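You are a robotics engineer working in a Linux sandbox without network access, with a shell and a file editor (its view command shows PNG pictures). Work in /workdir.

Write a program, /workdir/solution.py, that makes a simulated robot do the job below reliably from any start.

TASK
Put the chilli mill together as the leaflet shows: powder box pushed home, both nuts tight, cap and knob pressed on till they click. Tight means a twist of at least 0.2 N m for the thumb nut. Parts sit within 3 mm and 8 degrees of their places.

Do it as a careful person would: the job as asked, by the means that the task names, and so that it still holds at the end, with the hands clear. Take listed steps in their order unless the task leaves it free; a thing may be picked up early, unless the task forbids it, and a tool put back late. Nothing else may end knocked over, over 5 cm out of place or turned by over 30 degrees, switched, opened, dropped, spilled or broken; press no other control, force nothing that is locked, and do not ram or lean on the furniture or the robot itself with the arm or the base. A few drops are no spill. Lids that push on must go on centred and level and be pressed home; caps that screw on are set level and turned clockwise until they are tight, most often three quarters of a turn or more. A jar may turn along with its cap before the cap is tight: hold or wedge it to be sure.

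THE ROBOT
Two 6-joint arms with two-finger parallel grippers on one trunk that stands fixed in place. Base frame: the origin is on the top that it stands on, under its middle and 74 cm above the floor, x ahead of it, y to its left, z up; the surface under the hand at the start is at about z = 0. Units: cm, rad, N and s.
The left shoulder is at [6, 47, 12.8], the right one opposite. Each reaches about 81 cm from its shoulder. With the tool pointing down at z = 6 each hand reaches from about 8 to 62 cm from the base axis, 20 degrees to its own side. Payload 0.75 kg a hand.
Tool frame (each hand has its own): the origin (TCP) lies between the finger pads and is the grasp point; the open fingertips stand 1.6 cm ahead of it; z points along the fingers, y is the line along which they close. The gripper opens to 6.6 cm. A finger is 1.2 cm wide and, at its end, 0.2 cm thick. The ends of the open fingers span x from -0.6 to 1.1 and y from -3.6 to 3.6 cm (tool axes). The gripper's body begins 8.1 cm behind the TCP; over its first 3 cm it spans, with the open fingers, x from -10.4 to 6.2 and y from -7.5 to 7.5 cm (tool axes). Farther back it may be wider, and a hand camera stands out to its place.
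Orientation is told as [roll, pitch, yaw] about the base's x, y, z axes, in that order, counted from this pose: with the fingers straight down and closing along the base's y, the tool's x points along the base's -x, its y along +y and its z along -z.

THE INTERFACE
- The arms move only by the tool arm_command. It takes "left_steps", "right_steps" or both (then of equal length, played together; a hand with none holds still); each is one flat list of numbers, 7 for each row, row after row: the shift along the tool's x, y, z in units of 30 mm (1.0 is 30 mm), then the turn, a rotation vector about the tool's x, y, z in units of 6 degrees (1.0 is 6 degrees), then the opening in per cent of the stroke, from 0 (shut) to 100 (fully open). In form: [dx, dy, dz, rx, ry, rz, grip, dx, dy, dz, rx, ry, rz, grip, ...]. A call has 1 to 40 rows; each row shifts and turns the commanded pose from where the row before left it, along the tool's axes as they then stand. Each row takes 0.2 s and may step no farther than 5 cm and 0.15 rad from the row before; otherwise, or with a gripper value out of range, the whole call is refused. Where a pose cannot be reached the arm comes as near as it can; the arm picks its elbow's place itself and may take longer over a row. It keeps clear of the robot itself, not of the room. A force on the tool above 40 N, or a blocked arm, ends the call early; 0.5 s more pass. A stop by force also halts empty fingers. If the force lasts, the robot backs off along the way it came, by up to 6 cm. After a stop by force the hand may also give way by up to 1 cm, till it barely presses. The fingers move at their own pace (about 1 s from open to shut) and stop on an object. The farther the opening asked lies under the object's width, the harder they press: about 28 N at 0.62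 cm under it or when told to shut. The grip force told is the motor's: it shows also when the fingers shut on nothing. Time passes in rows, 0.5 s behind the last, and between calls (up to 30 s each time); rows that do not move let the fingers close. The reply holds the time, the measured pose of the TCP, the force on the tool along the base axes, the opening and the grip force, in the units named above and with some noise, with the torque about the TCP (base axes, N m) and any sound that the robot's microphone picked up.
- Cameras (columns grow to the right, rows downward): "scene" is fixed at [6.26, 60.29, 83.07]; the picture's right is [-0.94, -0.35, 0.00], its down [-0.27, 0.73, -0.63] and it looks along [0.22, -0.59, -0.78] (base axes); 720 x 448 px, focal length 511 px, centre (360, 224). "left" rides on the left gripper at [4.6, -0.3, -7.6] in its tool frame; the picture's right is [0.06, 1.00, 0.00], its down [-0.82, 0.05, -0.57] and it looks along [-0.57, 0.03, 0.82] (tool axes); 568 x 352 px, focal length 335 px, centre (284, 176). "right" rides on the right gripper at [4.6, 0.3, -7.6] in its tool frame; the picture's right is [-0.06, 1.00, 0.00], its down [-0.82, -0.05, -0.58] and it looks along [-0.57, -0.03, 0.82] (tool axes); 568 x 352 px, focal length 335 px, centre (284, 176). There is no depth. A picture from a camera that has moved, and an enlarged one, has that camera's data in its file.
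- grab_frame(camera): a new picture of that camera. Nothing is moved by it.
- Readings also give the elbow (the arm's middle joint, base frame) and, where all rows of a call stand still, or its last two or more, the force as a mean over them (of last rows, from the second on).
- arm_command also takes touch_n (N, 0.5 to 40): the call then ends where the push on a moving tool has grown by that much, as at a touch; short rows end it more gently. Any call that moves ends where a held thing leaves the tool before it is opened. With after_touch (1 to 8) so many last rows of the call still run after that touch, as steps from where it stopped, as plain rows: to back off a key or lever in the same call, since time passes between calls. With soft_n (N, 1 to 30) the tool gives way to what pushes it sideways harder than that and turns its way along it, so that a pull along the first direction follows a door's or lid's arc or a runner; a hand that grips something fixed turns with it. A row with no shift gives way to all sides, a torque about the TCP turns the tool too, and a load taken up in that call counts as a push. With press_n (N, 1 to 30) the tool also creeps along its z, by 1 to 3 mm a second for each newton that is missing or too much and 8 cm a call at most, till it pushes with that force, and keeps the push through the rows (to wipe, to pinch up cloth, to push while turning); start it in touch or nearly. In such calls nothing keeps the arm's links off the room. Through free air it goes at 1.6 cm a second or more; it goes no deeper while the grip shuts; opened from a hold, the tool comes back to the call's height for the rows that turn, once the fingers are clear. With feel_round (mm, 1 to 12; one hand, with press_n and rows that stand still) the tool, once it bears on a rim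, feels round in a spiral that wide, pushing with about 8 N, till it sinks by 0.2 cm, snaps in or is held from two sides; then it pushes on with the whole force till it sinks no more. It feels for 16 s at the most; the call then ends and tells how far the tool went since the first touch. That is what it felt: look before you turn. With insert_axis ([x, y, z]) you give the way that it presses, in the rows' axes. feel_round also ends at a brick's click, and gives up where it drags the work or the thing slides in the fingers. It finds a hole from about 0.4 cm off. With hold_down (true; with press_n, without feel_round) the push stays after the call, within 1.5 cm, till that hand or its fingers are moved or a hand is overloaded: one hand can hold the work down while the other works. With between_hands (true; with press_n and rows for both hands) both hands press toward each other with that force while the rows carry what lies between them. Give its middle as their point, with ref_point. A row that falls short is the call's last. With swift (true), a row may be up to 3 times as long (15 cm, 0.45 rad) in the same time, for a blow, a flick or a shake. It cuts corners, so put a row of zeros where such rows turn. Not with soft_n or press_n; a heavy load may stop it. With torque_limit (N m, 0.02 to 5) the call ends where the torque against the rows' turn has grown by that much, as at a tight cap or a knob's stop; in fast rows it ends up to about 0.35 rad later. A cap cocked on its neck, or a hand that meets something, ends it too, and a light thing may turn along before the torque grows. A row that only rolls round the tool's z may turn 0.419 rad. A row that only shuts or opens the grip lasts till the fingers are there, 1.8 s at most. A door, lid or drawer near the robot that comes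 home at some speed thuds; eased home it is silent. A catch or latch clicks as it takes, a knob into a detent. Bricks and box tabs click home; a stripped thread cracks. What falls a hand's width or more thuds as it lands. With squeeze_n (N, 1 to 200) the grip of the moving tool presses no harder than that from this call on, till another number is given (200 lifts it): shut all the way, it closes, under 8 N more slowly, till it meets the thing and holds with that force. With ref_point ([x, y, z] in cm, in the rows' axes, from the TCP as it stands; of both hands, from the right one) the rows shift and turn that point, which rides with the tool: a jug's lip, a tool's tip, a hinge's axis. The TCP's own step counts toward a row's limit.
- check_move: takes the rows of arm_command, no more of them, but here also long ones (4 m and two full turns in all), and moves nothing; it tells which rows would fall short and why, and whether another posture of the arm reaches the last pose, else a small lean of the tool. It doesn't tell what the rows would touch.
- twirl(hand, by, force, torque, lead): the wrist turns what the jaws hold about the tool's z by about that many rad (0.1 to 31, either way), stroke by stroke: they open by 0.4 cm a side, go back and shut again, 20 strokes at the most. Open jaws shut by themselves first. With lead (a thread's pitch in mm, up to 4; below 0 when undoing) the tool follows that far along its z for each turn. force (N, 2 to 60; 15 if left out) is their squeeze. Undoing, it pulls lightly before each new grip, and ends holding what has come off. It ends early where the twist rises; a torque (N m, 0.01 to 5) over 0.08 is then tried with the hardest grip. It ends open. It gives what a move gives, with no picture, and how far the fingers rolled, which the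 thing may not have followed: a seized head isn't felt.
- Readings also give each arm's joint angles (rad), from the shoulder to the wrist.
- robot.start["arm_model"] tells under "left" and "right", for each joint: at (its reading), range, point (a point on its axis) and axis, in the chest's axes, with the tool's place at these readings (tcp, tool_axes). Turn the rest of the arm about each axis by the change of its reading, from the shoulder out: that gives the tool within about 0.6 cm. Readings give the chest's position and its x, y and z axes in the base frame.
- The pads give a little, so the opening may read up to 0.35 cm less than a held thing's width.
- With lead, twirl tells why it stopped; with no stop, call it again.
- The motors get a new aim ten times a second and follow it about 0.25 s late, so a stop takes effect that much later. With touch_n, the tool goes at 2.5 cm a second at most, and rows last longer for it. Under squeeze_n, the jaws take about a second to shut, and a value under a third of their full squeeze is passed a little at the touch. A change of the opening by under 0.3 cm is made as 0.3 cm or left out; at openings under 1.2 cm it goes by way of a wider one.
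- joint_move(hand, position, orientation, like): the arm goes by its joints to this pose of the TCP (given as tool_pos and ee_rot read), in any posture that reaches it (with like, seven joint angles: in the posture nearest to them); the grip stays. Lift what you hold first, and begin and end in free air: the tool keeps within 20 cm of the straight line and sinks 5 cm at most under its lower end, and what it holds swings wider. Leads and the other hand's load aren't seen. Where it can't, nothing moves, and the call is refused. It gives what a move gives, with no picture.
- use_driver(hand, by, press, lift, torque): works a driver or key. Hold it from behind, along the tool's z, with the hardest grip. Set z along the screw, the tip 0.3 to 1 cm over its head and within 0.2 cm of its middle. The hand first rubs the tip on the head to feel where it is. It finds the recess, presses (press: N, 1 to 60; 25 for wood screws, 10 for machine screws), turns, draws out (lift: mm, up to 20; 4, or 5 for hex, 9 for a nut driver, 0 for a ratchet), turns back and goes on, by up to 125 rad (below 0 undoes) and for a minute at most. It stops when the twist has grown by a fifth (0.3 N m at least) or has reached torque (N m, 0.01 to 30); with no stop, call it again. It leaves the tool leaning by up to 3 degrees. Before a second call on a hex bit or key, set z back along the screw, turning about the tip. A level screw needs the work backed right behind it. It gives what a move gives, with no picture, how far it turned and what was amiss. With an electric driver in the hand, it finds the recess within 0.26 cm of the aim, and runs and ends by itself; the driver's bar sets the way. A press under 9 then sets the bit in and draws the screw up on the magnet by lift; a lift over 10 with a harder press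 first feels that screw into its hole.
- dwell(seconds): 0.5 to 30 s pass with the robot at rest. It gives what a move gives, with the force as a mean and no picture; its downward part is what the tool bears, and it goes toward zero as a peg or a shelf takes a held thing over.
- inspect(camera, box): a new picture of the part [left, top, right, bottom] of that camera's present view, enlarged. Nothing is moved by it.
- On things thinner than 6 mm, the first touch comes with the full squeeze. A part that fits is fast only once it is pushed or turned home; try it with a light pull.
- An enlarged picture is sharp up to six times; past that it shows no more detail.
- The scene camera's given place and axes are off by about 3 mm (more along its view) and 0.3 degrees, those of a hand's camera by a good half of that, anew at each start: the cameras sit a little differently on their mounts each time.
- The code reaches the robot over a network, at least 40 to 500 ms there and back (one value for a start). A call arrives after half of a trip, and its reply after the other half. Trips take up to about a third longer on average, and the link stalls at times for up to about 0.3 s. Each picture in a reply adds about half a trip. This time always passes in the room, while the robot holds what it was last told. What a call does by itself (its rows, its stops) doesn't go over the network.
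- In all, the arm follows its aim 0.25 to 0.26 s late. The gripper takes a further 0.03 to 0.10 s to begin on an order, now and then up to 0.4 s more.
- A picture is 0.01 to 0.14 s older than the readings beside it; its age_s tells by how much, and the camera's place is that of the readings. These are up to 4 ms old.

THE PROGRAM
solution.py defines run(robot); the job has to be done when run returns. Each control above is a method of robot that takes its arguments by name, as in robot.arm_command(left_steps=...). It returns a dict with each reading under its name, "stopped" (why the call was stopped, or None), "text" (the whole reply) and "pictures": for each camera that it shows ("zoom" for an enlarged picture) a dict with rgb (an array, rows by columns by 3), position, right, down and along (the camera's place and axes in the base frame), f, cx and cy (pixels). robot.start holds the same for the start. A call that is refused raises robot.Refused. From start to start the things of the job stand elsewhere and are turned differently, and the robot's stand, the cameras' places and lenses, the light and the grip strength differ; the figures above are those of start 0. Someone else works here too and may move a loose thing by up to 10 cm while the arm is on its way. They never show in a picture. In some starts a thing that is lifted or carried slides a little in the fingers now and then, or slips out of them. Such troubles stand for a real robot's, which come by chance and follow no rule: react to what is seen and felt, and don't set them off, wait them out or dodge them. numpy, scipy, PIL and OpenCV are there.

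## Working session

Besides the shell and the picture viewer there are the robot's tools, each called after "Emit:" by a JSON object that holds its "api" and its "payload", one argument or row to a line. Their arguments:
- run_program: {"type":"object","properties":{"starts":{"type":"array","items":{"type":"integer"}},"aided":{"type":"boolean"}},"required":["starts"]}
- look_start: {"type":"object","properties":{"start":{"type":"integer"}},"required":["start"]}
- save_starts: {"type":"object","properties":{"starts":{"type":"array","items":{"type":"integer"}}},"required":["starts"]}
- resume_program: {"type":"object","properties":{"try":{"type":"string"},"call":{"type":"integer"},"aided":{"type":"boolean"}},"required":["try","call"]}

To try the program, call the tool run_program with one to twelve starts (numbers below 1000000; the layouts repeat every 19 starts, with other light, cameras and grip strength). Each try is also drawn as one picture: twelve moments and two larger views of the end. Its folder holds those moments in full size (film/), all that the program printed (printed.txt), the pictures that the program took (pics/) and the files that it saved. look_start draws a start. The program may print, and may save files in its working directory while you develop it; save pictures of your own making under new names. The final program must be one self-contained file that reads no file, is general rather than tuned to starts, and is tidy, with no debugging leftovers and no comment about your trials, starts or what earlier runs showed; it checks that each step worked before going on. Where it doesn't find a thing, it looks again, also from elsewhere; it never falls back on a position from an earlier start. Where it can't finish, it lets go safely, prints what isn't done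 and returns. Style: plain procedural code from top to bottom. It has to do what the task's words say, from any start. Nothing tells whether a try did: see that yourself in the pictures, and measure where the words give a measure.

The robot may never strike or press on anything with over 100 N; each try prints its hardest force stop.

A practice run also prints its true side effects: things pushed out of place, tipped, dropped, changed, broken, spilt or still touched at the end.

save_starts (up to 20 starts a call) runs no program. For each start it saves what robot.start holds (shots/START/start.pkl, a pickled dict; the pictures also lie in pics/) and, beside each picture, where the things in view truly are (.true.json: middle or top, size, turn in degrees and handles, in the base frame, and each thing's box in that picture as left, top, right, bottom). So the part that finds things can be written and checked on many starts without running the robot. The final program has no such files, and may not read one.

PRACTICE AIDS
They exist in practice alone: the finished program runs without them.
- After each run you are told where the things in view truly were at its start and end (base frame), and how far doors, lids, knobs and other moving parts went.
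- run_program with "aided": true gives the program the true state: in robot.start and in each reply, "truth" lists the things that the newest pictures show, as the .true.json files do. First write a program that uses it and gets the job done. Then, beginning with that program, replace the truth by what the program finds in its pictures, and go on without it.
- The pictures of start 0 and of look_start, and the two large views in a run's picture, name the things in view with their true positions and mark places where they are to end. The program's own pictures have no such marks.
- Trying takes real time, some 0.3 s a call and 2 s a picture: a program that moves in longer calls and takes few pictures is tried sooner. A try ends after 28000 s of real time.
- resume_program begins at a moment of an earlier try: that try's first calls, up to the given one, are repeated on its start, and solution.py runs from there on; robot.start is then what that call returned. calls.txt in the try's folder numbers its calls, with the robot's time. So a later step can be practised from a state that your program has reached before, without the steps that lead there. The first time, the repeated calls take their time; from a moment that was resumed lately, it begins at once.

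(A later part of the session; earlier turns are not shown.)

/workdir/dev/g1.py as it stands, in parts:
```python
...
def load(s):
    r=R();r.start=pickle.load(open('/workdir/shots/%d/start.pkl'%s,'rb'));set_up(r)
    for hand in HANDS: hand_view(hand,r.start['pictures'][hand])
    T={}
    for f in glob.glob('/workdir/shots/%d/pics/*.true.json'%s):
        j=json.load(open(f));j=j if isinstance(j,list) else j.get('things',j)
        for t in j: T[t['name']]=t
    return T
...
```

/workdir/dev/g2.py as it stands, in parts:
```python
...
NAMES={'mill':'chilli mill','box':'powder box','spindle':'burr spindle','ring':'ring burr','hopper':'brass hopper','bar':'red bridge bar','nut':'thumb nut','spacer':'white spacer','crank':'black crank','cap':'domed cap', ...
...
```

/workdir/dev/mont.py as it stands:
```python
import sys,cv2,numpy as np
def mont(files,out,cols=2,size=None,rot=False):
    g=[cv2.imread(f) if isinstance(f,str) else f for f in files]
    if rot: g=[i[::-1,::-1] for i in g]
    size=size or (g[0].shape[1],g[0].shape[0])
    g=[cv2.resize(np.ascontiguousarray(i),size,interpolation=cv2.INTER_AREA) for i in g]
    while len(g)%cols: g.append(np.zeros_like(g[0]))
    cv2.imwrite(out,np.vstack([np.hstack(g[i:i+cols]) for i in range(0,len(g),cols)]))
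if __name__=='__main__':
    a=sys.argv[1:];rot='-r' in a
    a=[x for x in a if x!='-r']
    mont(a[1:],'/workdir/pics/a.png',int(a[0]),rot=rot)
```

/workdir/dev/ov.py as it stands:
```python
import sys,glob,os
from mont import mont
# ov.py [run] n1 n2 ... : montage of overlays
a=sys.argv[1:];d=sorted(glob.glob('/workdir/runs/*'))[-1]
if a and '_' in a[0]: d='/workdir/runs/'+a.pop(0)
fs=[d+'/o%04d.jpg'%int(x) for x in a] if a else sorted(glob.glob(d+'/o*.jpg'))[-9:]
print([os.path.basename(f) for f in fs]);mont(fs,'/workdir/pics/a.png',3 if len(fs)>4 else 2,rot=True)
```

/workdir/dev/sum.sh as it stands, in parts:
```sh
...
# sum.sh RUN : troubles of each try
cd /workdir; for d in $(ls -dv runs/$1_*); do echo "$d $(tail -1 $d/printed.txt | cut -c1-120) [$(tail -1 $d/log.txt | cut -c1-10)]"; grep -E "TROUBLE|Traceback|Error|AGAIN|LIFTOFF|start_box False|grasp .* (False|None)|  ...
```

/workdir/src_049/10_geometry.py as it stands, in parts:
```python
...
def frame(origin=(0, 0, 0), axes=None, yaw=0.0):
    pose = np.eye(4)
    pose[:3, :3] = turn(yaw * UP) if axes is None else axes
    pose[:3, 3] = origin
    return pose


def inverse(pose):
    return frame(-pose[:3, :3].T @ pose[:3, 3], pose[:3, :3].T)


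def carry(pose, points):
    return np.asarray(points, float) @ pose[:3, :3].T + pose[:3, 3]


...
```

```bash
cd /workdir && for f in runs/*/log.txt; do grep -H -B1 -A3 "left the tool" $f | grep -v TROUBLE | sed 's/stopped in row//; s/; cp is now.*//; s/runs.//; s/.log.txt//' | cut -c1-190; done | head -80; ls runs | cut -d_ -f1 | uniq -c | tail -22 | tr '\n' ' '
```

```text
008_start18-  55   61.8 ([25.3, 2.3, 7.9], 157.0, 0, [0.0, 15.7])
008_start18:  56   61.8    ! arm_command {}  4 (left hand): the held thing left the tool; the commanded pose is now the measured one ['stopped in row 4 (left hand): the held thing left the t
035_start29- 407   520 bk <-5.52 0.17 17.77 y58.8 t2.9> 3.47 J6 -2.68 [-0.2, 0.06, 0.03] [3.0, 6.9, 3.1] 0.1
035_start29: 409   522    ! arm_command {'torque_limit': 0.15} [' 6 (right hand): the held thing left the tool
035_start29- 409   524 fw <-5.61 0.26 17.85 y-58.1 t2.8> 0.06 J6 -0.64 [-0.14, -0.02, -0.03] [2.2, 3.4, 1.7] 0.0
035_start29- 411   525 REL [-8.65 11.96] y104 t0 z[0.4, 1.8] [-5.68  0.03] y-73 t0 z[14.6, 16.0] ([18.5, 2.7, 7.9], 166.0, 0, [0.0, 15.7], '@411')
035_start29- 411   525 SAVED d
038_start29- 444   584   lowered (5.75 0.03 15.07 y45.2 t1.4) [-4.0, -9.3, 3.3] 2.44
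038_start29: 454   610    ! arm_command {'squeeze_n': 14, 'torque_limit': 0.12} [' 6 (right hand): the held thing left the tool
038_start29: 470   633    ! arm_command {'squeeze_n': 14, 'torque_limit': 0.12} [' 7 (right hand): the held thing left the tool
038_start29- 482   649   screw True 4.12:0.01 z16.6 5.39:0.05 z16.7 5.39:0.06 z16.8 5.39:-0.05S z17.0 0.04:0.10 0.04:0.06 0.04:0.19 0.04:0.15 0.04:0.16 0.04:0.16 0.04:0.23 0.04:0.23 0.04:0.2
038_start29- 486   658   mill l 0.30 61 s12.2 [1.33 0.51 0.66] None ([15.8, 2.6, 7.9], 154.0)
038_start29- 487   658   meas second nut (5.60 -0.00 14.55 y45.0 t0.0) -> 0.00/0 (5.60 -0.00 14.55 y45.0 t0.0) REL [ 5.59 -0.06] y34 t0 z[14.9, 16.3] [-5.59  0.06] y37 t0 z[14.5, 15.9] 
044_start26- 394   554     seen nut (13.01 -0.13 15.47 y-0.0 t0.1) 1.92 
044_start26: 400   559    ! arm_command {'squeeze_n': 14, 'torque_limit': 0.12} [' 4 (right hand): the held thing left the tool
044_start26- 402   564     seen nut (12.80 -1.03 15.28 y-0.0 t0.1) 2.10 
044_start26- 408   576     seen nut (12.68 -1.14 15.11 y-0.0 t0.3) 2.50 
044_start26- 416   589     seen nut (12.69 -1.14 15.08 y0.0 t0.5) 2.46 
049_start0- 267   351     seen bar (45.01 -20.49 1.55 y91.9 t2.2) 2.19 
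049_start0: 275   359    ! arm_command {} [' 6 (right hand): the held thing left the tool
049_start0- 278   366   grasp bar 2.4 False 4.02
049_start0- 280   370   grip bar (45.01 -20.52 1.07 y91.3 t0.6) ([44.8, -20.9, 1.6], -88.0, 0, [1.2, 1.9], '@280') <45.02 -20.71 2.17 y-88.7 t0.6> cost 0.9 crowd 0.0
049_start0- 282   376     seen bar (44.76 -20.54 1.51 y91.5 t0.7) 2.05 
--
049_start0- 399   542     seen nut (23.62 -4.06 14.58 y-0.0 t1.5) 2.14 
049_start0: 413   556    ! arm_command {'squeeze_n': 14, 'torque_limit': 0.12} [' 7 (right hand): the held thing left the tool
049_start0- 414   559    ! arm_command {} [' 12 (right hand): the arm was blocked (hand on something outside)
049_start0- 415   562     seen nut (23.95 -5.46 14.23 y-0.0 t1.5) 0.54 NOT THERE
049_start0- 415   562   screw False 5.40:0.03 z17.5 5.38:0.03/13 z17.3 5.38:0.05/12 z17.2 5.39:0.06/12 z17.3 5.39:0.05/13 z17.2 5.39:0.01/12 z17.2 5.38:0.03/12 z17.2 5.38:-0.06S/13 z17.0 0.0
049_start13- 347   445     seen nut (24.17 2.56 14.75 y0.0 t1.3) 2.32 
049_start13: 351   447    ! arm_command {'squeeze_n': 14, 'torque_limit': 0.12} [' 10 (right hand): the held thing left the tool
049_start13- 353   453     seen nut (23.78 2.81 14.83 y0.0 t1.4) 1.26 
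049_start13- 355   454    ! arm_command {} [' 1 (right hand): the arm was blocked (hand on something outside)
049_start13- 361   463     seen nut (25.31 0.97 14.76 y0.0 t1.3) 1.95 
049_start6- 225   281     seen box (29.09 32.50 0.35 y-89.1 t0.1) 1.43 
049_start6: 237   292    ! arm_command {} [' 6 (left hand): the held thing left the tool
049_start6- 240   299   grasp box 1.0 False 2.61
049_start6- 242   303   grip box (28.95 32.89 0.42 y-91.2 t0.2) ([28.3, 33.0, 2.4], -91.0, 0, [0.4, 4.4], '@242') <25.21 31.07 3.42 y88.8 t0.2> cost 3.3 crowd 2.3
049_start6- 244   310     seen box (29.08 32.99 0.41 y-90.8 t0.2) 1.35 
052_start0- 168   230     seen ring (29.09 35.80 0.17 y0.0 t0.8) 1.76 
052_start0: 180   241    ! arm_command {} [' 6 (left hand): the held thing left the tool
052_start0- 183   248   grasp ring 4.2 False 5.85
052_start0- 185   252   grip ring (29.18 36.21 0.26 y0.0 t0.0) ([29.4, 36.0, 1.5], -93.0, 0, [0.4, 2.5], '@185') <29.17 36.19 3.00 y-112.5 t40.1> cost 1.5 crowd 0.0
052_start0- 187   258     seen ring (29.05 36.06 0.16 y0.0 t0.3) 1.65 
052_start14- 277   418   grasp bar 2.4 True 2.37
052_start14: 278   418    ! arm_command {} [' 5 (right hand): the held thing left the tool
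052_start14- 283   431   grip bar (39.36 -20.95 1.00 y88.9 t0.9) ([39.7, -21.1, 1.6], -90.0, 0, [1.2, 1.9], '@283') <39.38 -20.75 2.10 y88.9 t0.9> cost 0.2 crowd 0.0
052_start14- 285   437     seen bar (39.07 -20.86 1.53 y89.5 t1.7) 2.09 
052_start14- 287   439     seen bar (39.03 -20.83 1.49 y89.4 t1.4) 2.22 
--
052_start14- 705  1187   grasp crank 2.0 True 1.95
052_start14: 706  1187    ! arm_command {} [' 5 (right hand): the held thing left the tool
052_start14- 714  1201   grip crank (32.42 -19.19 2.18 y-86.7 t27.3) ([33.2, -22.9, 1.3], -88.0, 172, [-0.7, 3.3], '@714') <31.46 -18.70 4.10 y95.6 t27.3> cost 10.4 crowd 10.0
052_start14- 716  1208     seen crank (32.77 -19.17 1.61 y-82.9 t39.1) 1.93 
052_start14- 718  1211     seen crank (32.59 -19.22 1.25 y-74.2 t32.4) 0.69 NOT THERE
      1 031       1 032       1 033       1 034       1 035       1 036       1 037       1 038       1 039       1 040       1 041       1 042       1 043       3 044       1 045       1 046       1 047       1 048      12 049       1 050       1 051      12 052 
```

```bash
cd /workdir/dev && python3 ov.py 052_start14 663 664 693 713 714 718 754 772 773 && grep -v "^$" ../runs/052_start14/calls.txt | sed -n '700,708p' | cut -c1-200
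```

```text
['o0663.jpg', 'o0664.jpg', 'o0693.jpg', 'o0713.jpg', 'o0714.jpg', 'o0718.jpg', 'o0754.jpg', 'o0772.jpg', 'o0773.jpg']
700 1179.7 s arm_command
701 1180.9 s arm_command
702 1182.1 s arm_command
703 1183.3 s arm_command
704 1184.8 s arm_command
705 1187.0 s arm_command
706 1189.5 s arm_command
707 1191.5 s arm_command
708 1193.0 s arm_command
```

View /workdir/pics/a.png

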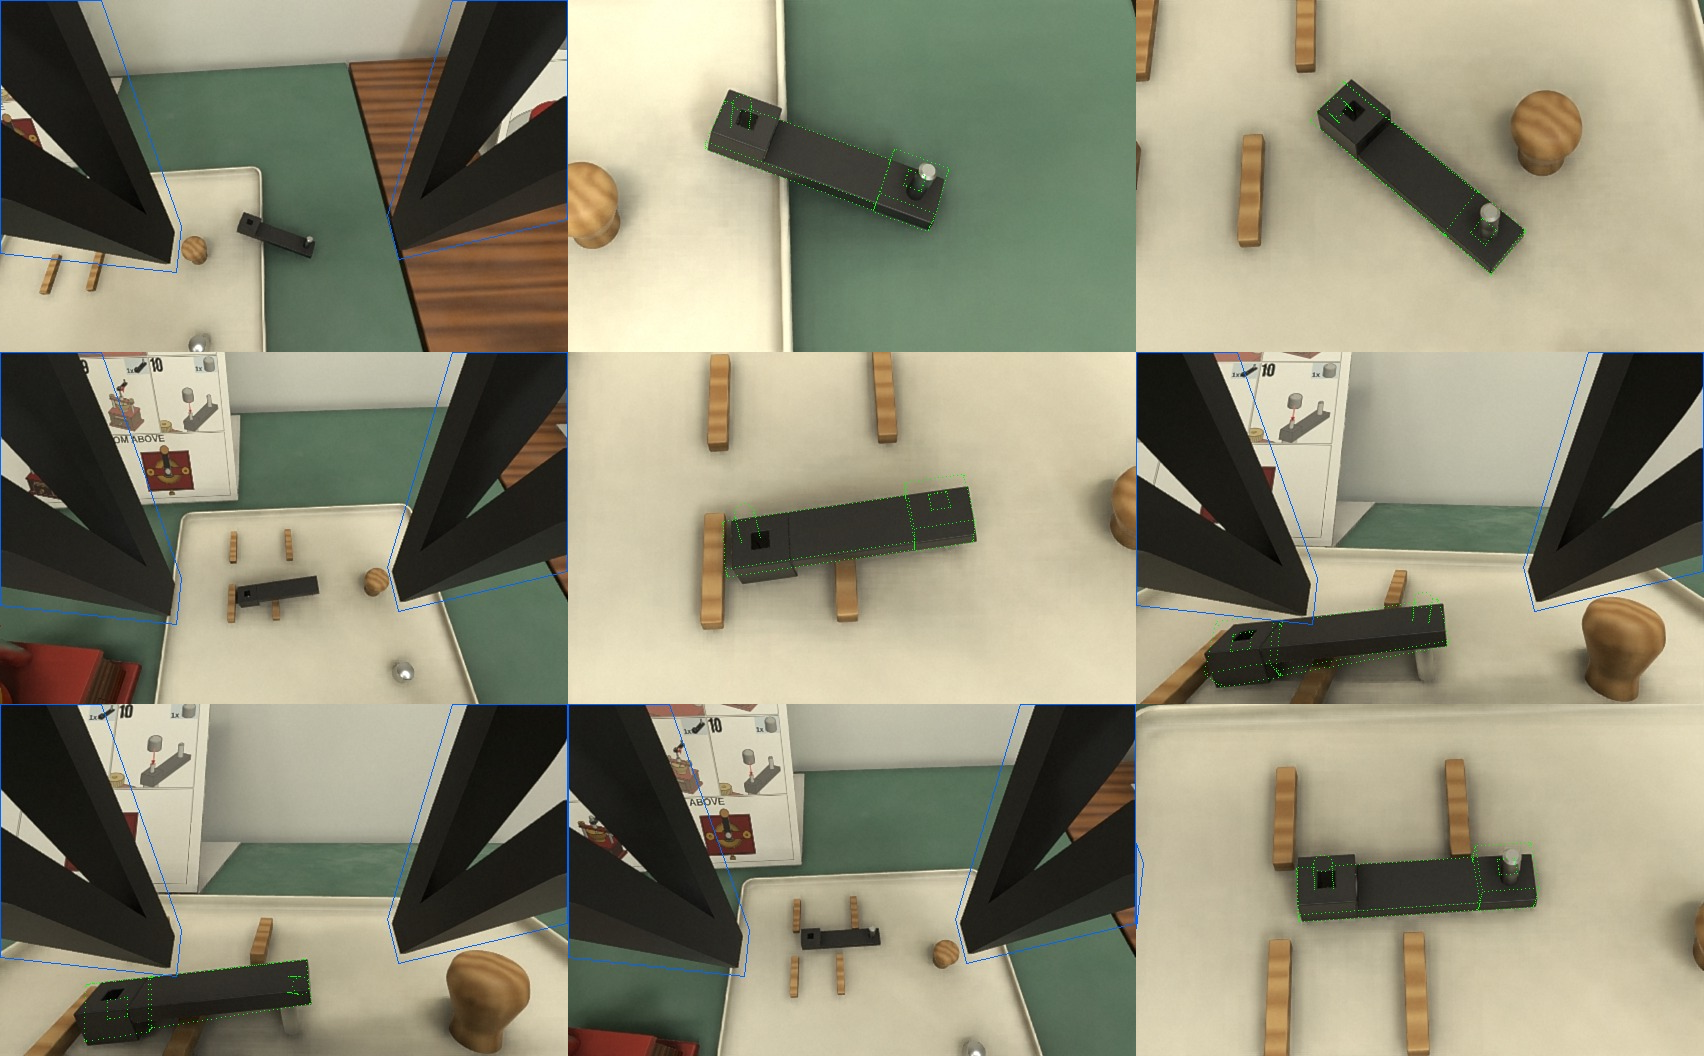

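```bash
cd /workdir/dev && python3 ov.py 052_start11 304 305 331 332 && cat t1.py ed.py; grep -h "enter 1.85" ../runs/052_*/log.txt ../runs/049_*/log.txt | cut -c1-120
```

```text
['o0304.jpg', 'o0305.jpg', 'o0331.jpg', 'o0332.jpg']
def run(robot):
    robot=Spy(robot);h='right'
    try:
        restore(robot,'/workdir/runs/044_start29/state_spacer.pkl');A=state['arms'][h]
        for s in STEPS[8:]: do_step(*s)
        for hand in HANDS: make_room(hand)
    except Exception: note(traceback.format_exc())
    flush()
def sub(f,a,b):
    s=open('/workdir/src/'+f).read();assert s.count(a)==1,(f,a,s.count(a));open('/workdir/src/'+f,'w').write(s.replace(a,b))
def between(f,a,b,new):
    s=open('/workdir/src/'+f).read();assert s.count(a)==1,(f,a,s.count(a));i=s.index(a);j=s.index(b,i) if b else len(s);open('/workdir/src/'+f,'w').write(s[:i]+new+s[j:])
 308   460   enter 1.85 True in 4 calls (0.03 -0.03 15.44 y-179.8 t0.9) [3.0, 10.8, 4.7] 2.38
 302   397   enter 1.85 True in 2 calls (0.04 -0.04 15.36 y-179.7 t1.2) [3.0, 7.9, 1.7] 2.39
 328   538   enter 1.85 True in 6 calls (0.04 0.11 14.88 y-179.2 t1.9) [-0.3, -10.2, 10.8] 2.35
 360   581   enter 1.85 True in 3 calls (0.01 0.03 15.31 y-179.8 t0.6) [0.6, 3.1, 3.3] 2.33
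 392   638   enter 1.85 True in 7 calls (-0.06 0.01 15.48 y179.6 t0.1) [1.0, 3.2, 11.6] 2.1
 348   605   enter 1.85 True in 5 calls (-0.00 0.03 15.45 y-179.9 t0.1) [-2.1, -8.0, -2.1] 2.37
 289   389   enter 1.85 True in 2 calls (0.07 0.01 15.30 y-179.8 t0.7) [0.0, 2.7, 1.3] 2.38
 308   472   enter 1.85 True in 4 calls (0.07 -0.08 15.28 y179.9 t0.7) [-2.4, -7.1, -4.0] 2.37
 279   364   enter 1.85 True in 4 calls (-0.02 0.05 15.35 y180.0 t0.7) [3.5, 10.8, 0.4] 2.37
 285   399   enter 1.85 True in 3 calls (0.01 0.00 15.42 y-180.0 t1.0) [2.1, 9.5, 0.9] 2.36
 309   390   enter 1.85 True in 2 calls (0.03 -0.09 15.38 y-179.9 t1.5) [3.7, 11.2, 1.5] 2.38
 314   411   enter 1.85 True in 2 calls (0.04 0.01 15.14 y-0.1 t0.9) [0.4, 2.8, 1.3] 2.38
 260   321   enter 1.85 True in 2 calls (-0.01 -0.02 15.37 y-179.9 t0.2) [4.0, 16.3, 2.0] 2.37
 335   461   enter 1.85 True in 2 calls (-0.04 -0.03 15.26 y0.0 t1.0) [1.4, 4.4, 3.1] 2.36
```

View /workdir/pics/a.png

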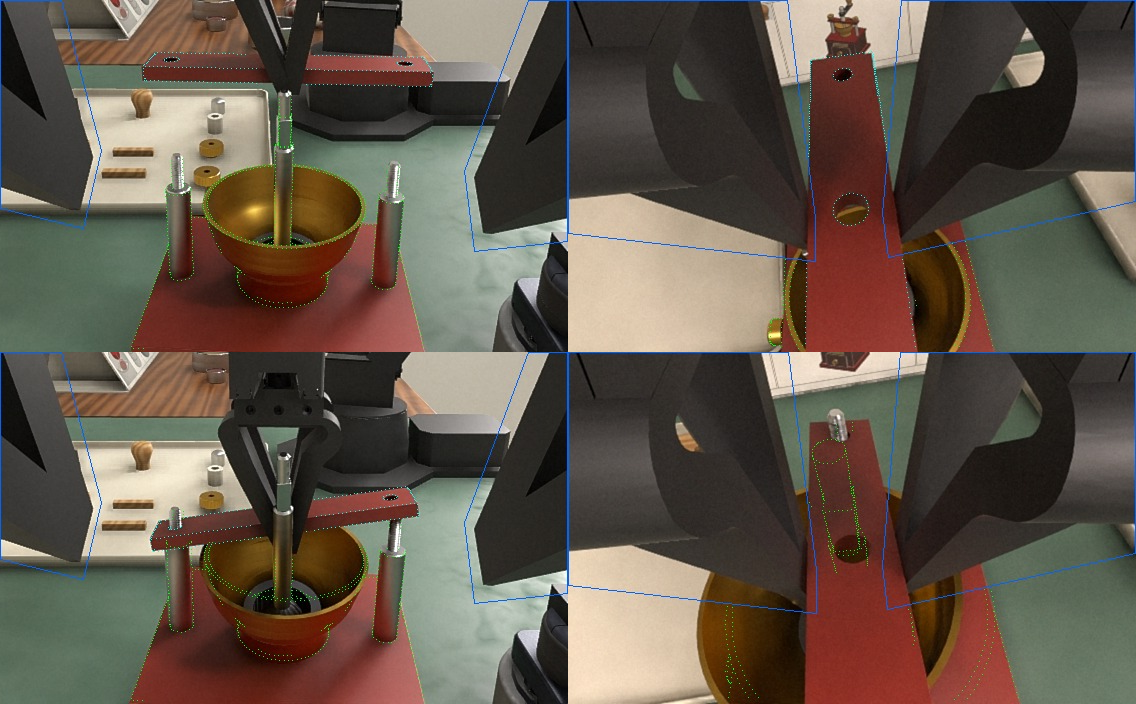

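```bash
cd /workdir/dev && cat > g6.py <<'EOF'
exec(open('g2.py').read())
run=sys.argv[1]
for f in sorted(glob.glob('/workdir/runs/%s/v*.pkl'%run)):
    n=int(f[-8:-4])
    if not int(sys.argv[2])<=n<=int(sys.argv[3]): continue
    k,p,T,held,fitted,M,w=pickle.load(open(f,'rb'));m=T['chilli mill'];Mi=inverse(frame(m['centre'][:2]+[0],yaw=np.radians(m['yaw'])))
    print(n,k['hand'][0],m['centre'][:2],m['yaw'],' | '.join('%s %s t%d%s'%(x[:4],carry(Mi,T[NAMES[x]]['centre']),T[NAMES[x]]['tilt'],'' if T[NAMES[x]]['n']==n else '*') for x in sys.argv[4].split(',')))
EOF
python3 g6.py 052_start11 258 400 spindle,ring,hopper,bar; python3 ov.py 052_start11 282 285 301 336 339 340 363 364 395
```

```text
258 r [17.8, -0.6] 175.0 spin [ 0.01 -0.1  12.8 ] t0 | ring [ 0.01 -0.1   8.8 ] t0 | hopp [ 0.11 -0.09 10.9 ] t0 | bar [-24.77  28.35   1.6 ] t0
259 l [17.8, -0.6] 175.0 spin [ 0.01 -0.1  12.8 ] t0 | ring [ 0.01 -0.1   8.8 ] t0 | hopp [ 0.11 -0.09 10.9 ] t0 | bar [-24.77  28.35   1.6 ] t0
262 l [17.8, -0.6] 175.0 spin [ 0.01 -0.1  12.8 ] t0 | ring [ 0.01 -0.1   8.8 ] t0 | hopp [ 0.11 -0.09 10.9 ] t0 | bar [-24.77  28.35   1.6 ] t0
264 r [17.8, -0.6] 175.0 spin [ 0.01 -0.1  12.8 ] t0 | ring [ 0.01 -0.1   8.8 ] t0 | hopp [ 0.11 -0.09 10.9 ] t0 | bar [-24.77  28.35   1.6 ] t0
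266 r [17.8, -0.6] 175.0 spin [ 0.01 -0.1  12.8 ] t0 | ring [ 0.01 -0.1   8.8 ] t0 | hopp [ 0.11 -0.09 10.9 ] t0 | bar [-24.77  28.35   1.6 ] t0
268 r [17.8, -0.6] 175.0 spin [ 0.01 -0.1  12.8 ] t0 | ring [ 0.01 -0.1   8.8 ] t0 | hopp [ 0.11 -0.09 10.9 ] t0 | bar [-24.77  28.35   1.6 ] t0
280 r [17.8, -0.5] 175.0 spin [-0.03 -0.81 12.9 ] t8 | ring [ 0.01 -0.1   8.8 ] t1 | hopp [ 0.11 -0.09 11.  ] t1 | bar [-0.11  0.09 20.1 ] t8
282 l [17.8, -0.4] 175.0 spin [-0.02 -0.91 13.  ] t8 | ring [ 0.01 -0.1   8.9 ] t1 | hopp [ 0.11 -0.09 11.  ] t1 | bar [ 0.01 -0.1  20.3 ] t7
283 r [17.8, -0.4] 175.0 spin [-0.02 -0.91 13.  ] t8 | ring [ 0.01 -0.1   8.9 ] t1 | hopp [ 0.11 -0.09 11.  ] t1 | bar [ 0.01 -0.1  20.3 ] t7
285 l [17.8, -0.3] 175.0 spin [ 0.07 -0.8  13.1 ] t8 | ring [ 0.  -0.   8.9] t1 | hopp [ 0.1   0.01 11.  ] t1 | bar [ 0.  -0.  20.3] t1
286 r [17.8, -0.3] 175.0 spin [ 0.07 -0.8  13.1 ] t8 | ring [ 0.  -0.   8.9] t1 | hopp [ 0.1   0.01 11.  ] t1 | bar [ 0.  -0.  20.3] t1
301 l [17.8, -0.5] 175.0 spin [-0.  -1.1 13.6] t10 | ring [ 0.01 -0.1   9.  ] t6 | hopp [ 0.01 -0.1  10.9 ] t0 | bar [ 0.04 -0.5  20.7 ] t1
302 r [17.8, -0.5] 175.0 spin [-0.  -1.1 13.6] t10 | ring [ 0.01 -0.1   9.  ] t6 | hopp [ 0.01 -0.1  10.9 ] t0 | bar [ 0.04 -0.5  20.7 ] t1
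304 l [17.8, -0.5] 175.0 spin [-0.  -1.1 13.6] t10 | ring [ 0.01 -0.1   9.  ] t6 | hopp [ 0.01 -0.1  10.9 ] t0 | bar [ 0.04 -0.5  20.7 ] t1
305 r [17.8, -0.5] 175.0 spin [-0.  -1.1 13.6] t10 | ring [ 0.01 -0.1   9.  ] t6 | hopp [ 0.01 -0.1  10.9 ] t0 | bar [ 0.04 -0.5  20.7 ] t1
331 l [17.8, -0.2] 175.0 spin [ 0.05 -1.7  13.8 ] t16 | ring [ 0.02 -0.2   9.4 ] t15 | hopp [ 0.05 -0.6  11.3 ] t9 | bar [-0.02  0.2  15.3 ] t10
332 r [17.8, -0.2] 175.0 spin [ 0.05 -1.7  13.8 ] t16 | ring [ 0.02 -0.2   9.4 ] t16 | hopp [ 0.05 -0.6  11.3 ] t9 | bar [-0.12  0.19 15.3 ] t10
336 l [17.8, -0.4] 175.0 spin [-0.24 -3.03 12.9 ] t41 | ring [0.  0.  8.8] t0 | hopp [ 0.01 -0.1  10.9 ] t0 | bar [ 0.02 -0.2  20.9 ] t16
337 r [17.8, -0.4] 175.0 spin [-0.24 -3.03 12.9 ] t41 | ring [0.  0.  8.8] t0 | hopp [ 0.01 -0.1  10.9 ] t0 | bar [ 0.02 -0.2  21.  ] t16
339 l [17.8, -0.4] 175.0 spin [-0.24 -3.03 12.9 ] t41 | ring [0.  0.  8.8] t0 | hopp [ 0.01 -0.1  10.9 ] t0 | bar [ 0.32 -0.17 20.7 ] t1
340 r [17.8, -0.4] 175.0 spin [-0.24 -3.03 12.9 ] t41 | ring [0.  0.  8.8] t0 | hopp [ 0.01 -0.1  10.9 ] t0 | bar [ 0.32 -0.17 20.8 ] t1
363 l [17.8, -0.4] 175.0 spin [-0.24 -3.03 12.9 ] t41 | ring [0.  0.  8.8] t0 | hopp [ 0.01 -0.1  10.9 ] t0 | bar [ 0.12 -0.19 15.1 ] t10
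364 r [17.8, -0.4] 175.0 spin [-0.24 -3.03 12.9 ] t41 | ring [0.  0.  8.8] t0 | hopp [ 0.01 -0.1  10.9 ] t0 | bar [ 0.12 -0.19 15.1 ] t10
369 l [17.6, -0.6] 171.0 spin [-0.24 -2.97 12.9 ] t41 | ring [0.  0.  8.8] t0 | hopp [-0.1  -0.02 10.9 ] t0 | bar [ 0.16 -0.38 20.2 ] t12
370 r [17.6, -0.6] 171.0 spin [-0.24 -2.97 12.9 ] t41 | ring [0.  0.  8.8] t0 | hopp [-0.1  -0.02 10.9 ] t0 | bar [ 0.06 -0.4  20.3 ] t12
372 l [17.6, -0.6] 171.0 spin [-0.24 -2.97 12.9 ] t41 | ring [0.  0.  8.8] t0 | hopp [-0.1  -0.02 10.9 ] t0 | bar [ 0.2   0.03 20.6 ] t3
373 r [17.6, -0.6] 171.0 spin [-0.24 -2.97 12.9 ] t41 | ring [0.  0.  8.8] t0 | hopp [-0.1  -0.02 10.9 ] t0 | bar [ 0.2   0.03 20.6 ] t3
395 l [17.6, -0.6] 171.0 spin [-0.24 -2.97 12.9 ] t41 | ring [0.  0.  8.8] t0 | hopp [-0.1  -0.02 10.9 ] t0 | bar [ 0.11 -0.08 16.1 ] t4
396 r [17.6, -0.6] 171.0 spin [-0.24 -2.97 12.9 ] t41 | ring [0.  0.  8.8] t0 | hopp [-0.1  -0.02 10.9 ] t0 | bar [ 0.11 -0.08 16.1 ] t4
['o0282.jpg', 'o0285.jpg', 'o0301.jpg', 'o0336.jpg', 'o0339.jpg', 'o0340.jpg', 'o0363.jpg', 'o0364.jpg', 'o0395.jpg']
```

View /workdir/pics/a.png

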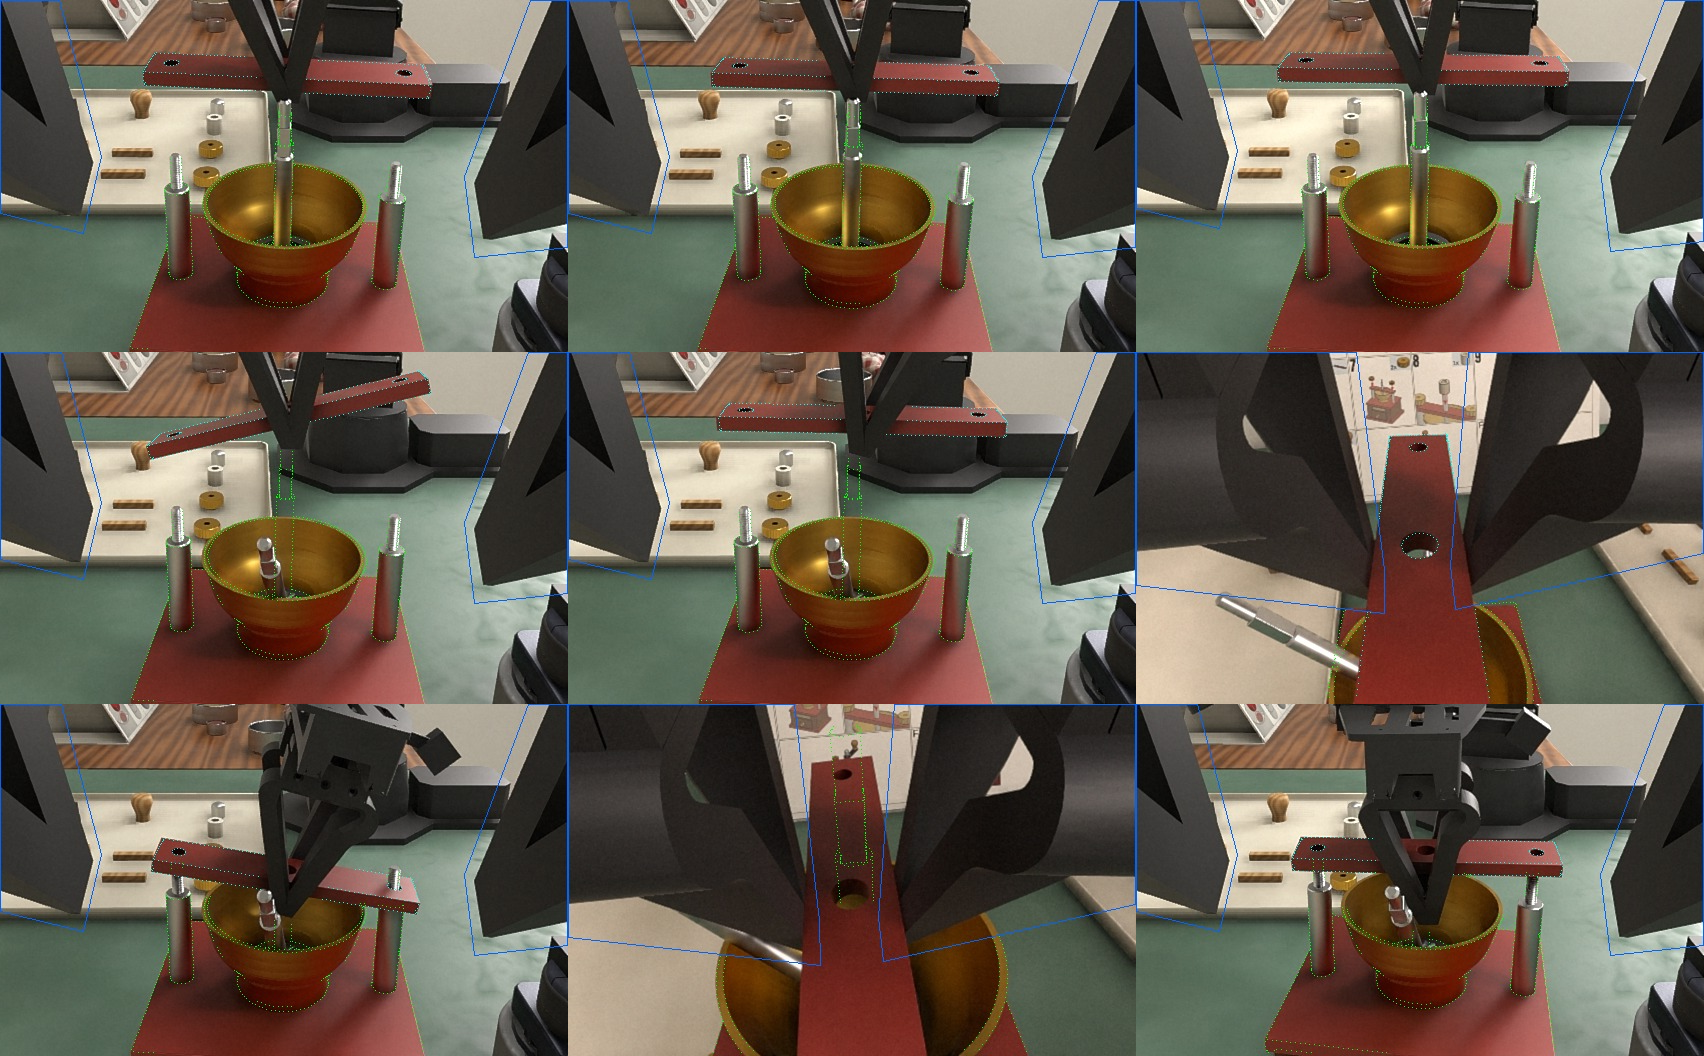

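```bash
cd /workdir && for s in 7 11 12; do sed -n '/== spindle/,/== ring/p' runs/052_start$s/log.txt | grep -E "gauge|enter|lower|LIFT|meas|==" | sed 's/ l0.*//; s/ r0.*//' | cut -c1-200 | tail -n +2; done; grep -h "gauge" runs/052_*/log.txt | awk '{k=$4; if (k=="first"||k=="second") {k="nut"; z=$8} else z=$7; if (k!=last) printf "%s %s; ", k, z; last=k}' | tr ';' '\n' | sort | awk '{a[$1]=a[$1]" "$2} END{for(k in a) print k, a[k]}'
```

```text
 180   222   gauge ring (0.11 0.18 11.54 y44.6 t0.1) -> 0.55/90 (-0.17 0.02 11.36 y44.7 t0.9) 0.66/107 (-0.17 0.02 11.45 y44.7 t3.7) REL [-0.19 -0.05] y-45 t3 z[11.1, 13.5]
 187   227   gauge ring (0.19 -0.04 9.22 y44.6 t0.4) -> 0.47/76 (0.18 -0.07 9.13 y44.6 t0.7) 0.51/85 (0.18 -0.08 9.13 y44.7 t1.1) REL [ 0.24 -0.15] y-45 t1 z[9.0, 11.2]
 194   237   enter 0.80 True in 7 calls (0.01 0.09 8.37 y45.3 t0.2) [-0.2, 0.4, 6.7] 4.03
 196   239   lowered (-0.03 0.29 8.19 y44.9 t0.9) [2.2, -5.3, 9.5] 4.03
 198   239   gauge ring (-0.03 0.29 8.19 y44.9 t0.9) -> 0.33/37 (-0.03 0.01 7.94 y45.0 t0.8) 0.53/74 (-0.04 -0.08 8.32 y45.0 t9.6) REL [-0.02  0.1 ] y-45 t10 z[7.7, 10.8]
 198   239   LIFTOFF
 203   246   gauge ring (-0.23 -0.06 11.34 y45.1 t9.5) -> 0.26/41 (-0.20 0.19 11.24 y45.2 t9.0) 0.58/95 (-0.22 0.39 11.38 y45.6 t2.4) REL [-0.17  0.27] y-45 t2 z[11.1, 13.4]
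 210   251   gauge ring (-0.12 -0.01 9.36 y44.8 t0.4) -> 0.44/71 (-0.15 -0.09 8.97 y45.1 t0.7) 0.39/62 (-0.04 0.02 8.59 y45.3 t1.7) REL [-0.07 -0.12] y-45 t1 z[8.8, 11.0]
 215   268   enter 0.80 True in 5 calls (-0.03 -0.04 7.95 y44.8 t0.3) [-0.1, -3.2, 2.6] 4.03
 217   270   lowered (-0.03 -0.05 7.94 y44.8 t0.3) [1.8, -6.3, 3.3] 4.03
 219   270   gauge ring (-0.03 -0.05 7.94 y44.8 t0.3) -> 0.58/61 (-0.00 -0.06 7.95 y44.8 t0.2) 0.62/65 (0.01 -0.04 7.95 y44.6 t0.7) REL [ 0.02 -0.1 ] y-45 t2 z[7.8, 10.0]
 225   276   meas ring (0.00 0.00 7.80 y45.0 t0.0) -> 0.59/63 (-0.00 -0.07 7.79 y45.0 t1.0) REL [-0. -0.] y-45 t0 z[7.7, 9.8]
 225   276   meas ring (0.00 0.00 7.80 y45.0 t0.0) -> 0.61/65 (-0.00 -0.07 7.79 y45.0 t1.2) REL [-0. -0.] y-45 t0 z[7.7, 9.8]
 225   276 == ring REL [-0. -0.] y-45 t0 z[7.7, 9.8]
 175   246   gauge ring (0.03 0.23 11.52 y45.1 t0.5) -> 0.67/108 (0.22 0.01 11.40 y45.1 t0.7) 0.69/112 (0.21 0.01 11.40 y45.2 t0.7) REL [ 0.21 -0.08] y-42 t0 z[11.2, 13.4]
 182   251   gauge ring (-0.03 0.00 9.27 y45.1 t0.4) -> 0.62/98 (-0.05 -0.06 9.20 y45.2 t0.3) 0.62/100 (-0.05 -0.06 9.20 y45.4 t0.6) REL [ 0.02 -0.2 ] y-42 t1 z[9.0, 11.2]
 190   274   enter 0.80 True in 8 calls (-0.03 0.21 8.21 y44.7 t0.4) [-0.8, -3.3, 6.9] 3.99
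 192   276   lowered (-0.04 0.25 8.04 y45.0 t0.6) [-4.8, 3.1, 10.1] 3.99
 194   276   gauge ring (-0.04 0.25 8.04 y45.0 t0.6) -> 0.24/25 (-0.07 0.14 7.84 y44.9 t0.5) 0.52/66 (-0.07 -0.04 8.23 y44.9 t10.2) REL [-0.01  0.1 ] y-43 t12 z[7.5, 10.8]
 194   276   LIFTOFF
 199   282   gauge ring (-0.41 -0.14 11.74 y45.3 t9.7) -> 0.27/41 (-0.43 -0.13 11.75 y45.3 t9.6) 0.66/102 (-0.35 0.39 11.64 y45.7 t1.1) REL [-0.32  0.17] y-43 t2 z[11.5, 13.7]
 206   288   gauge ring (-0.03 0.06 9.23 y45.3 t0.1) -> 0.63/98 (-0.03 -0.01 9.17 y45.3 t0.3) 0.62/97 (-0.03 -0.01 9.17 y45.3 t0.4) REL [ 0.01 -0.1 ] y-44 t1 z[9.0, 11.2]
 209   292   enter 0.80 True in 3 calls (0.01 0.03 8.24 y44.9 t0.4) [-0.2, -0.3, 3.0] 3.99
 211   294   lowered (0.02 -0.00 7.85 y44.9 t0.2) [0.6, 0.5, 2.5] 3.99
 213   294   gauge ring (0.02 -0.00 7.85 y44.9 t0.2) -> 0.74/74 (0.01 -0.02 7.85 y45.0 t0.2) 0.73/74 (0.01 -0.03 7.85 y44.9 t0.1) REL [ 0.01 -0.1 ] y-44 t1 z[7.7, 9.9]
 219   302   meas ring (0.00 0.00 7.80 y45.0 t0.0) -> 0.59/62 (-0.00 -0.07 7.79 y45.0 t0.5) REL [ 0.01 -0.1 ] y-44 t0 z[7.7, 9.8]
 219   302   meas ring (0.00 0.00 7.80 y45.0 t0.0) -> 0.64/67 (-0.00 -0.03 7.80 y45.0 t1.2) REL [ 0.01 -0.1 ] y-44 t0 z[7.7, 9.8]
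 219   302 == ring REL [ 0.01 -0.1 ] y-44 t0 z[7.7, 9.8]
 184   270   gauge ring (-0.08 0.28 11.54 y22.5 t0.3) -> 0.64/104 (0.12 0.38 11.88 y22.4 t0.4) 0.63/103 (0.13 0.38 11.88 y22.3 t0.5) REL [0.17 0.23] y-69 t1 z[11.7, 13.9]
 192   278   gauge ring (0.01 -0.11 9.24 y22.6 t0.2) -> 0.57/93 (0.05 -0.14 9.11 y22.7 t0.4) 0.57/92 (0.05 -0.14 9.11 y22.7 t0.3) REL [ 0.13 -0.18] y-68 t1 z[9.0, 11.1]
 197   289   enter 0.80 True in 5 calls (-0.02 -0.06 8.13 y22.6 t0.6) [-1.2, 1.2, 2.4] 4.03
 199   291   lowered (-0.07 -0.04 8.08 y22.9 t0.6) [0.6, 4.7, 7.2] 4.03
 201   291   gauge ring (-0.07 -0.04 8.08 y22.9 t0.6) -> 0.29/31 (-0.05 -0.42 8.08 y23.0 t0.4) 0.62/67 (-0.01 0.09 8.11 y22.9 t7.1) REL [ 0.02 -0.1 ] y-70 t8 z[7.6, 10.5]
 201   291   LIFTOFF
 206   299   gauge ring (-0.03 -0.03 11.37 y23.1 t6.8) -> 0.54/90 (-0.10 0.06 11.51 y23.1 t7.8) 0.58/96 (-0.10 0.05 11.56 y23.0 t9.4) REL [-0.07 -0.21] y-70 t10 z[11.0, 14.0]
 213   307   gauge ring (0.06 0.08 9.36 y22.3 t0.3) -> 0.58/98 (0.05 -0.00 9.37 y22.4 t1.1) 0.57/95 (0.05 0.01 9.37 y22.4 t1.4) REL [ 0.11 -0.08] y-71 t2 z[9.2, 11.5]
 218   315   enter 0.80 True in 5 calls (-0.03 0.11 8.24 y22.3 t0.3) [-0.6, 4.1, 4.0] 4.0
  
spindle  10.13 10.19 10.33 10.34 10.35 10.35 10.45 10.45 10.46 10.49 10.52 9.97
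spacer  20.40 20.45 20.51 20.54 20.63
cap  20.54 20.54 20.67 20.69 20.85
nut  17.18 17.28 17.32 17.33 17.35 17.41 17.49
hopper  13.02 13.03 13.14 13.17 13.19 13.28 13.29 13.34 13.42 13.46
ring  11.41 11.52 11.52 11.53 11.54 11.54 11.55 11.55 11.61 11.65 11.67 11.75
box  2.50 2.60 2.64 2.68 2.70 2.71 2.71 2.72 2.73 2.77 2.82 2.74
knob  20.60 20.77 20.79 20.95 20.97
crank  20.38 20.40 20.48 20.55 20.67
bar  20.04 20.30 20.36 20.40 20.42 20.45 20.48 20.50 20.55
```

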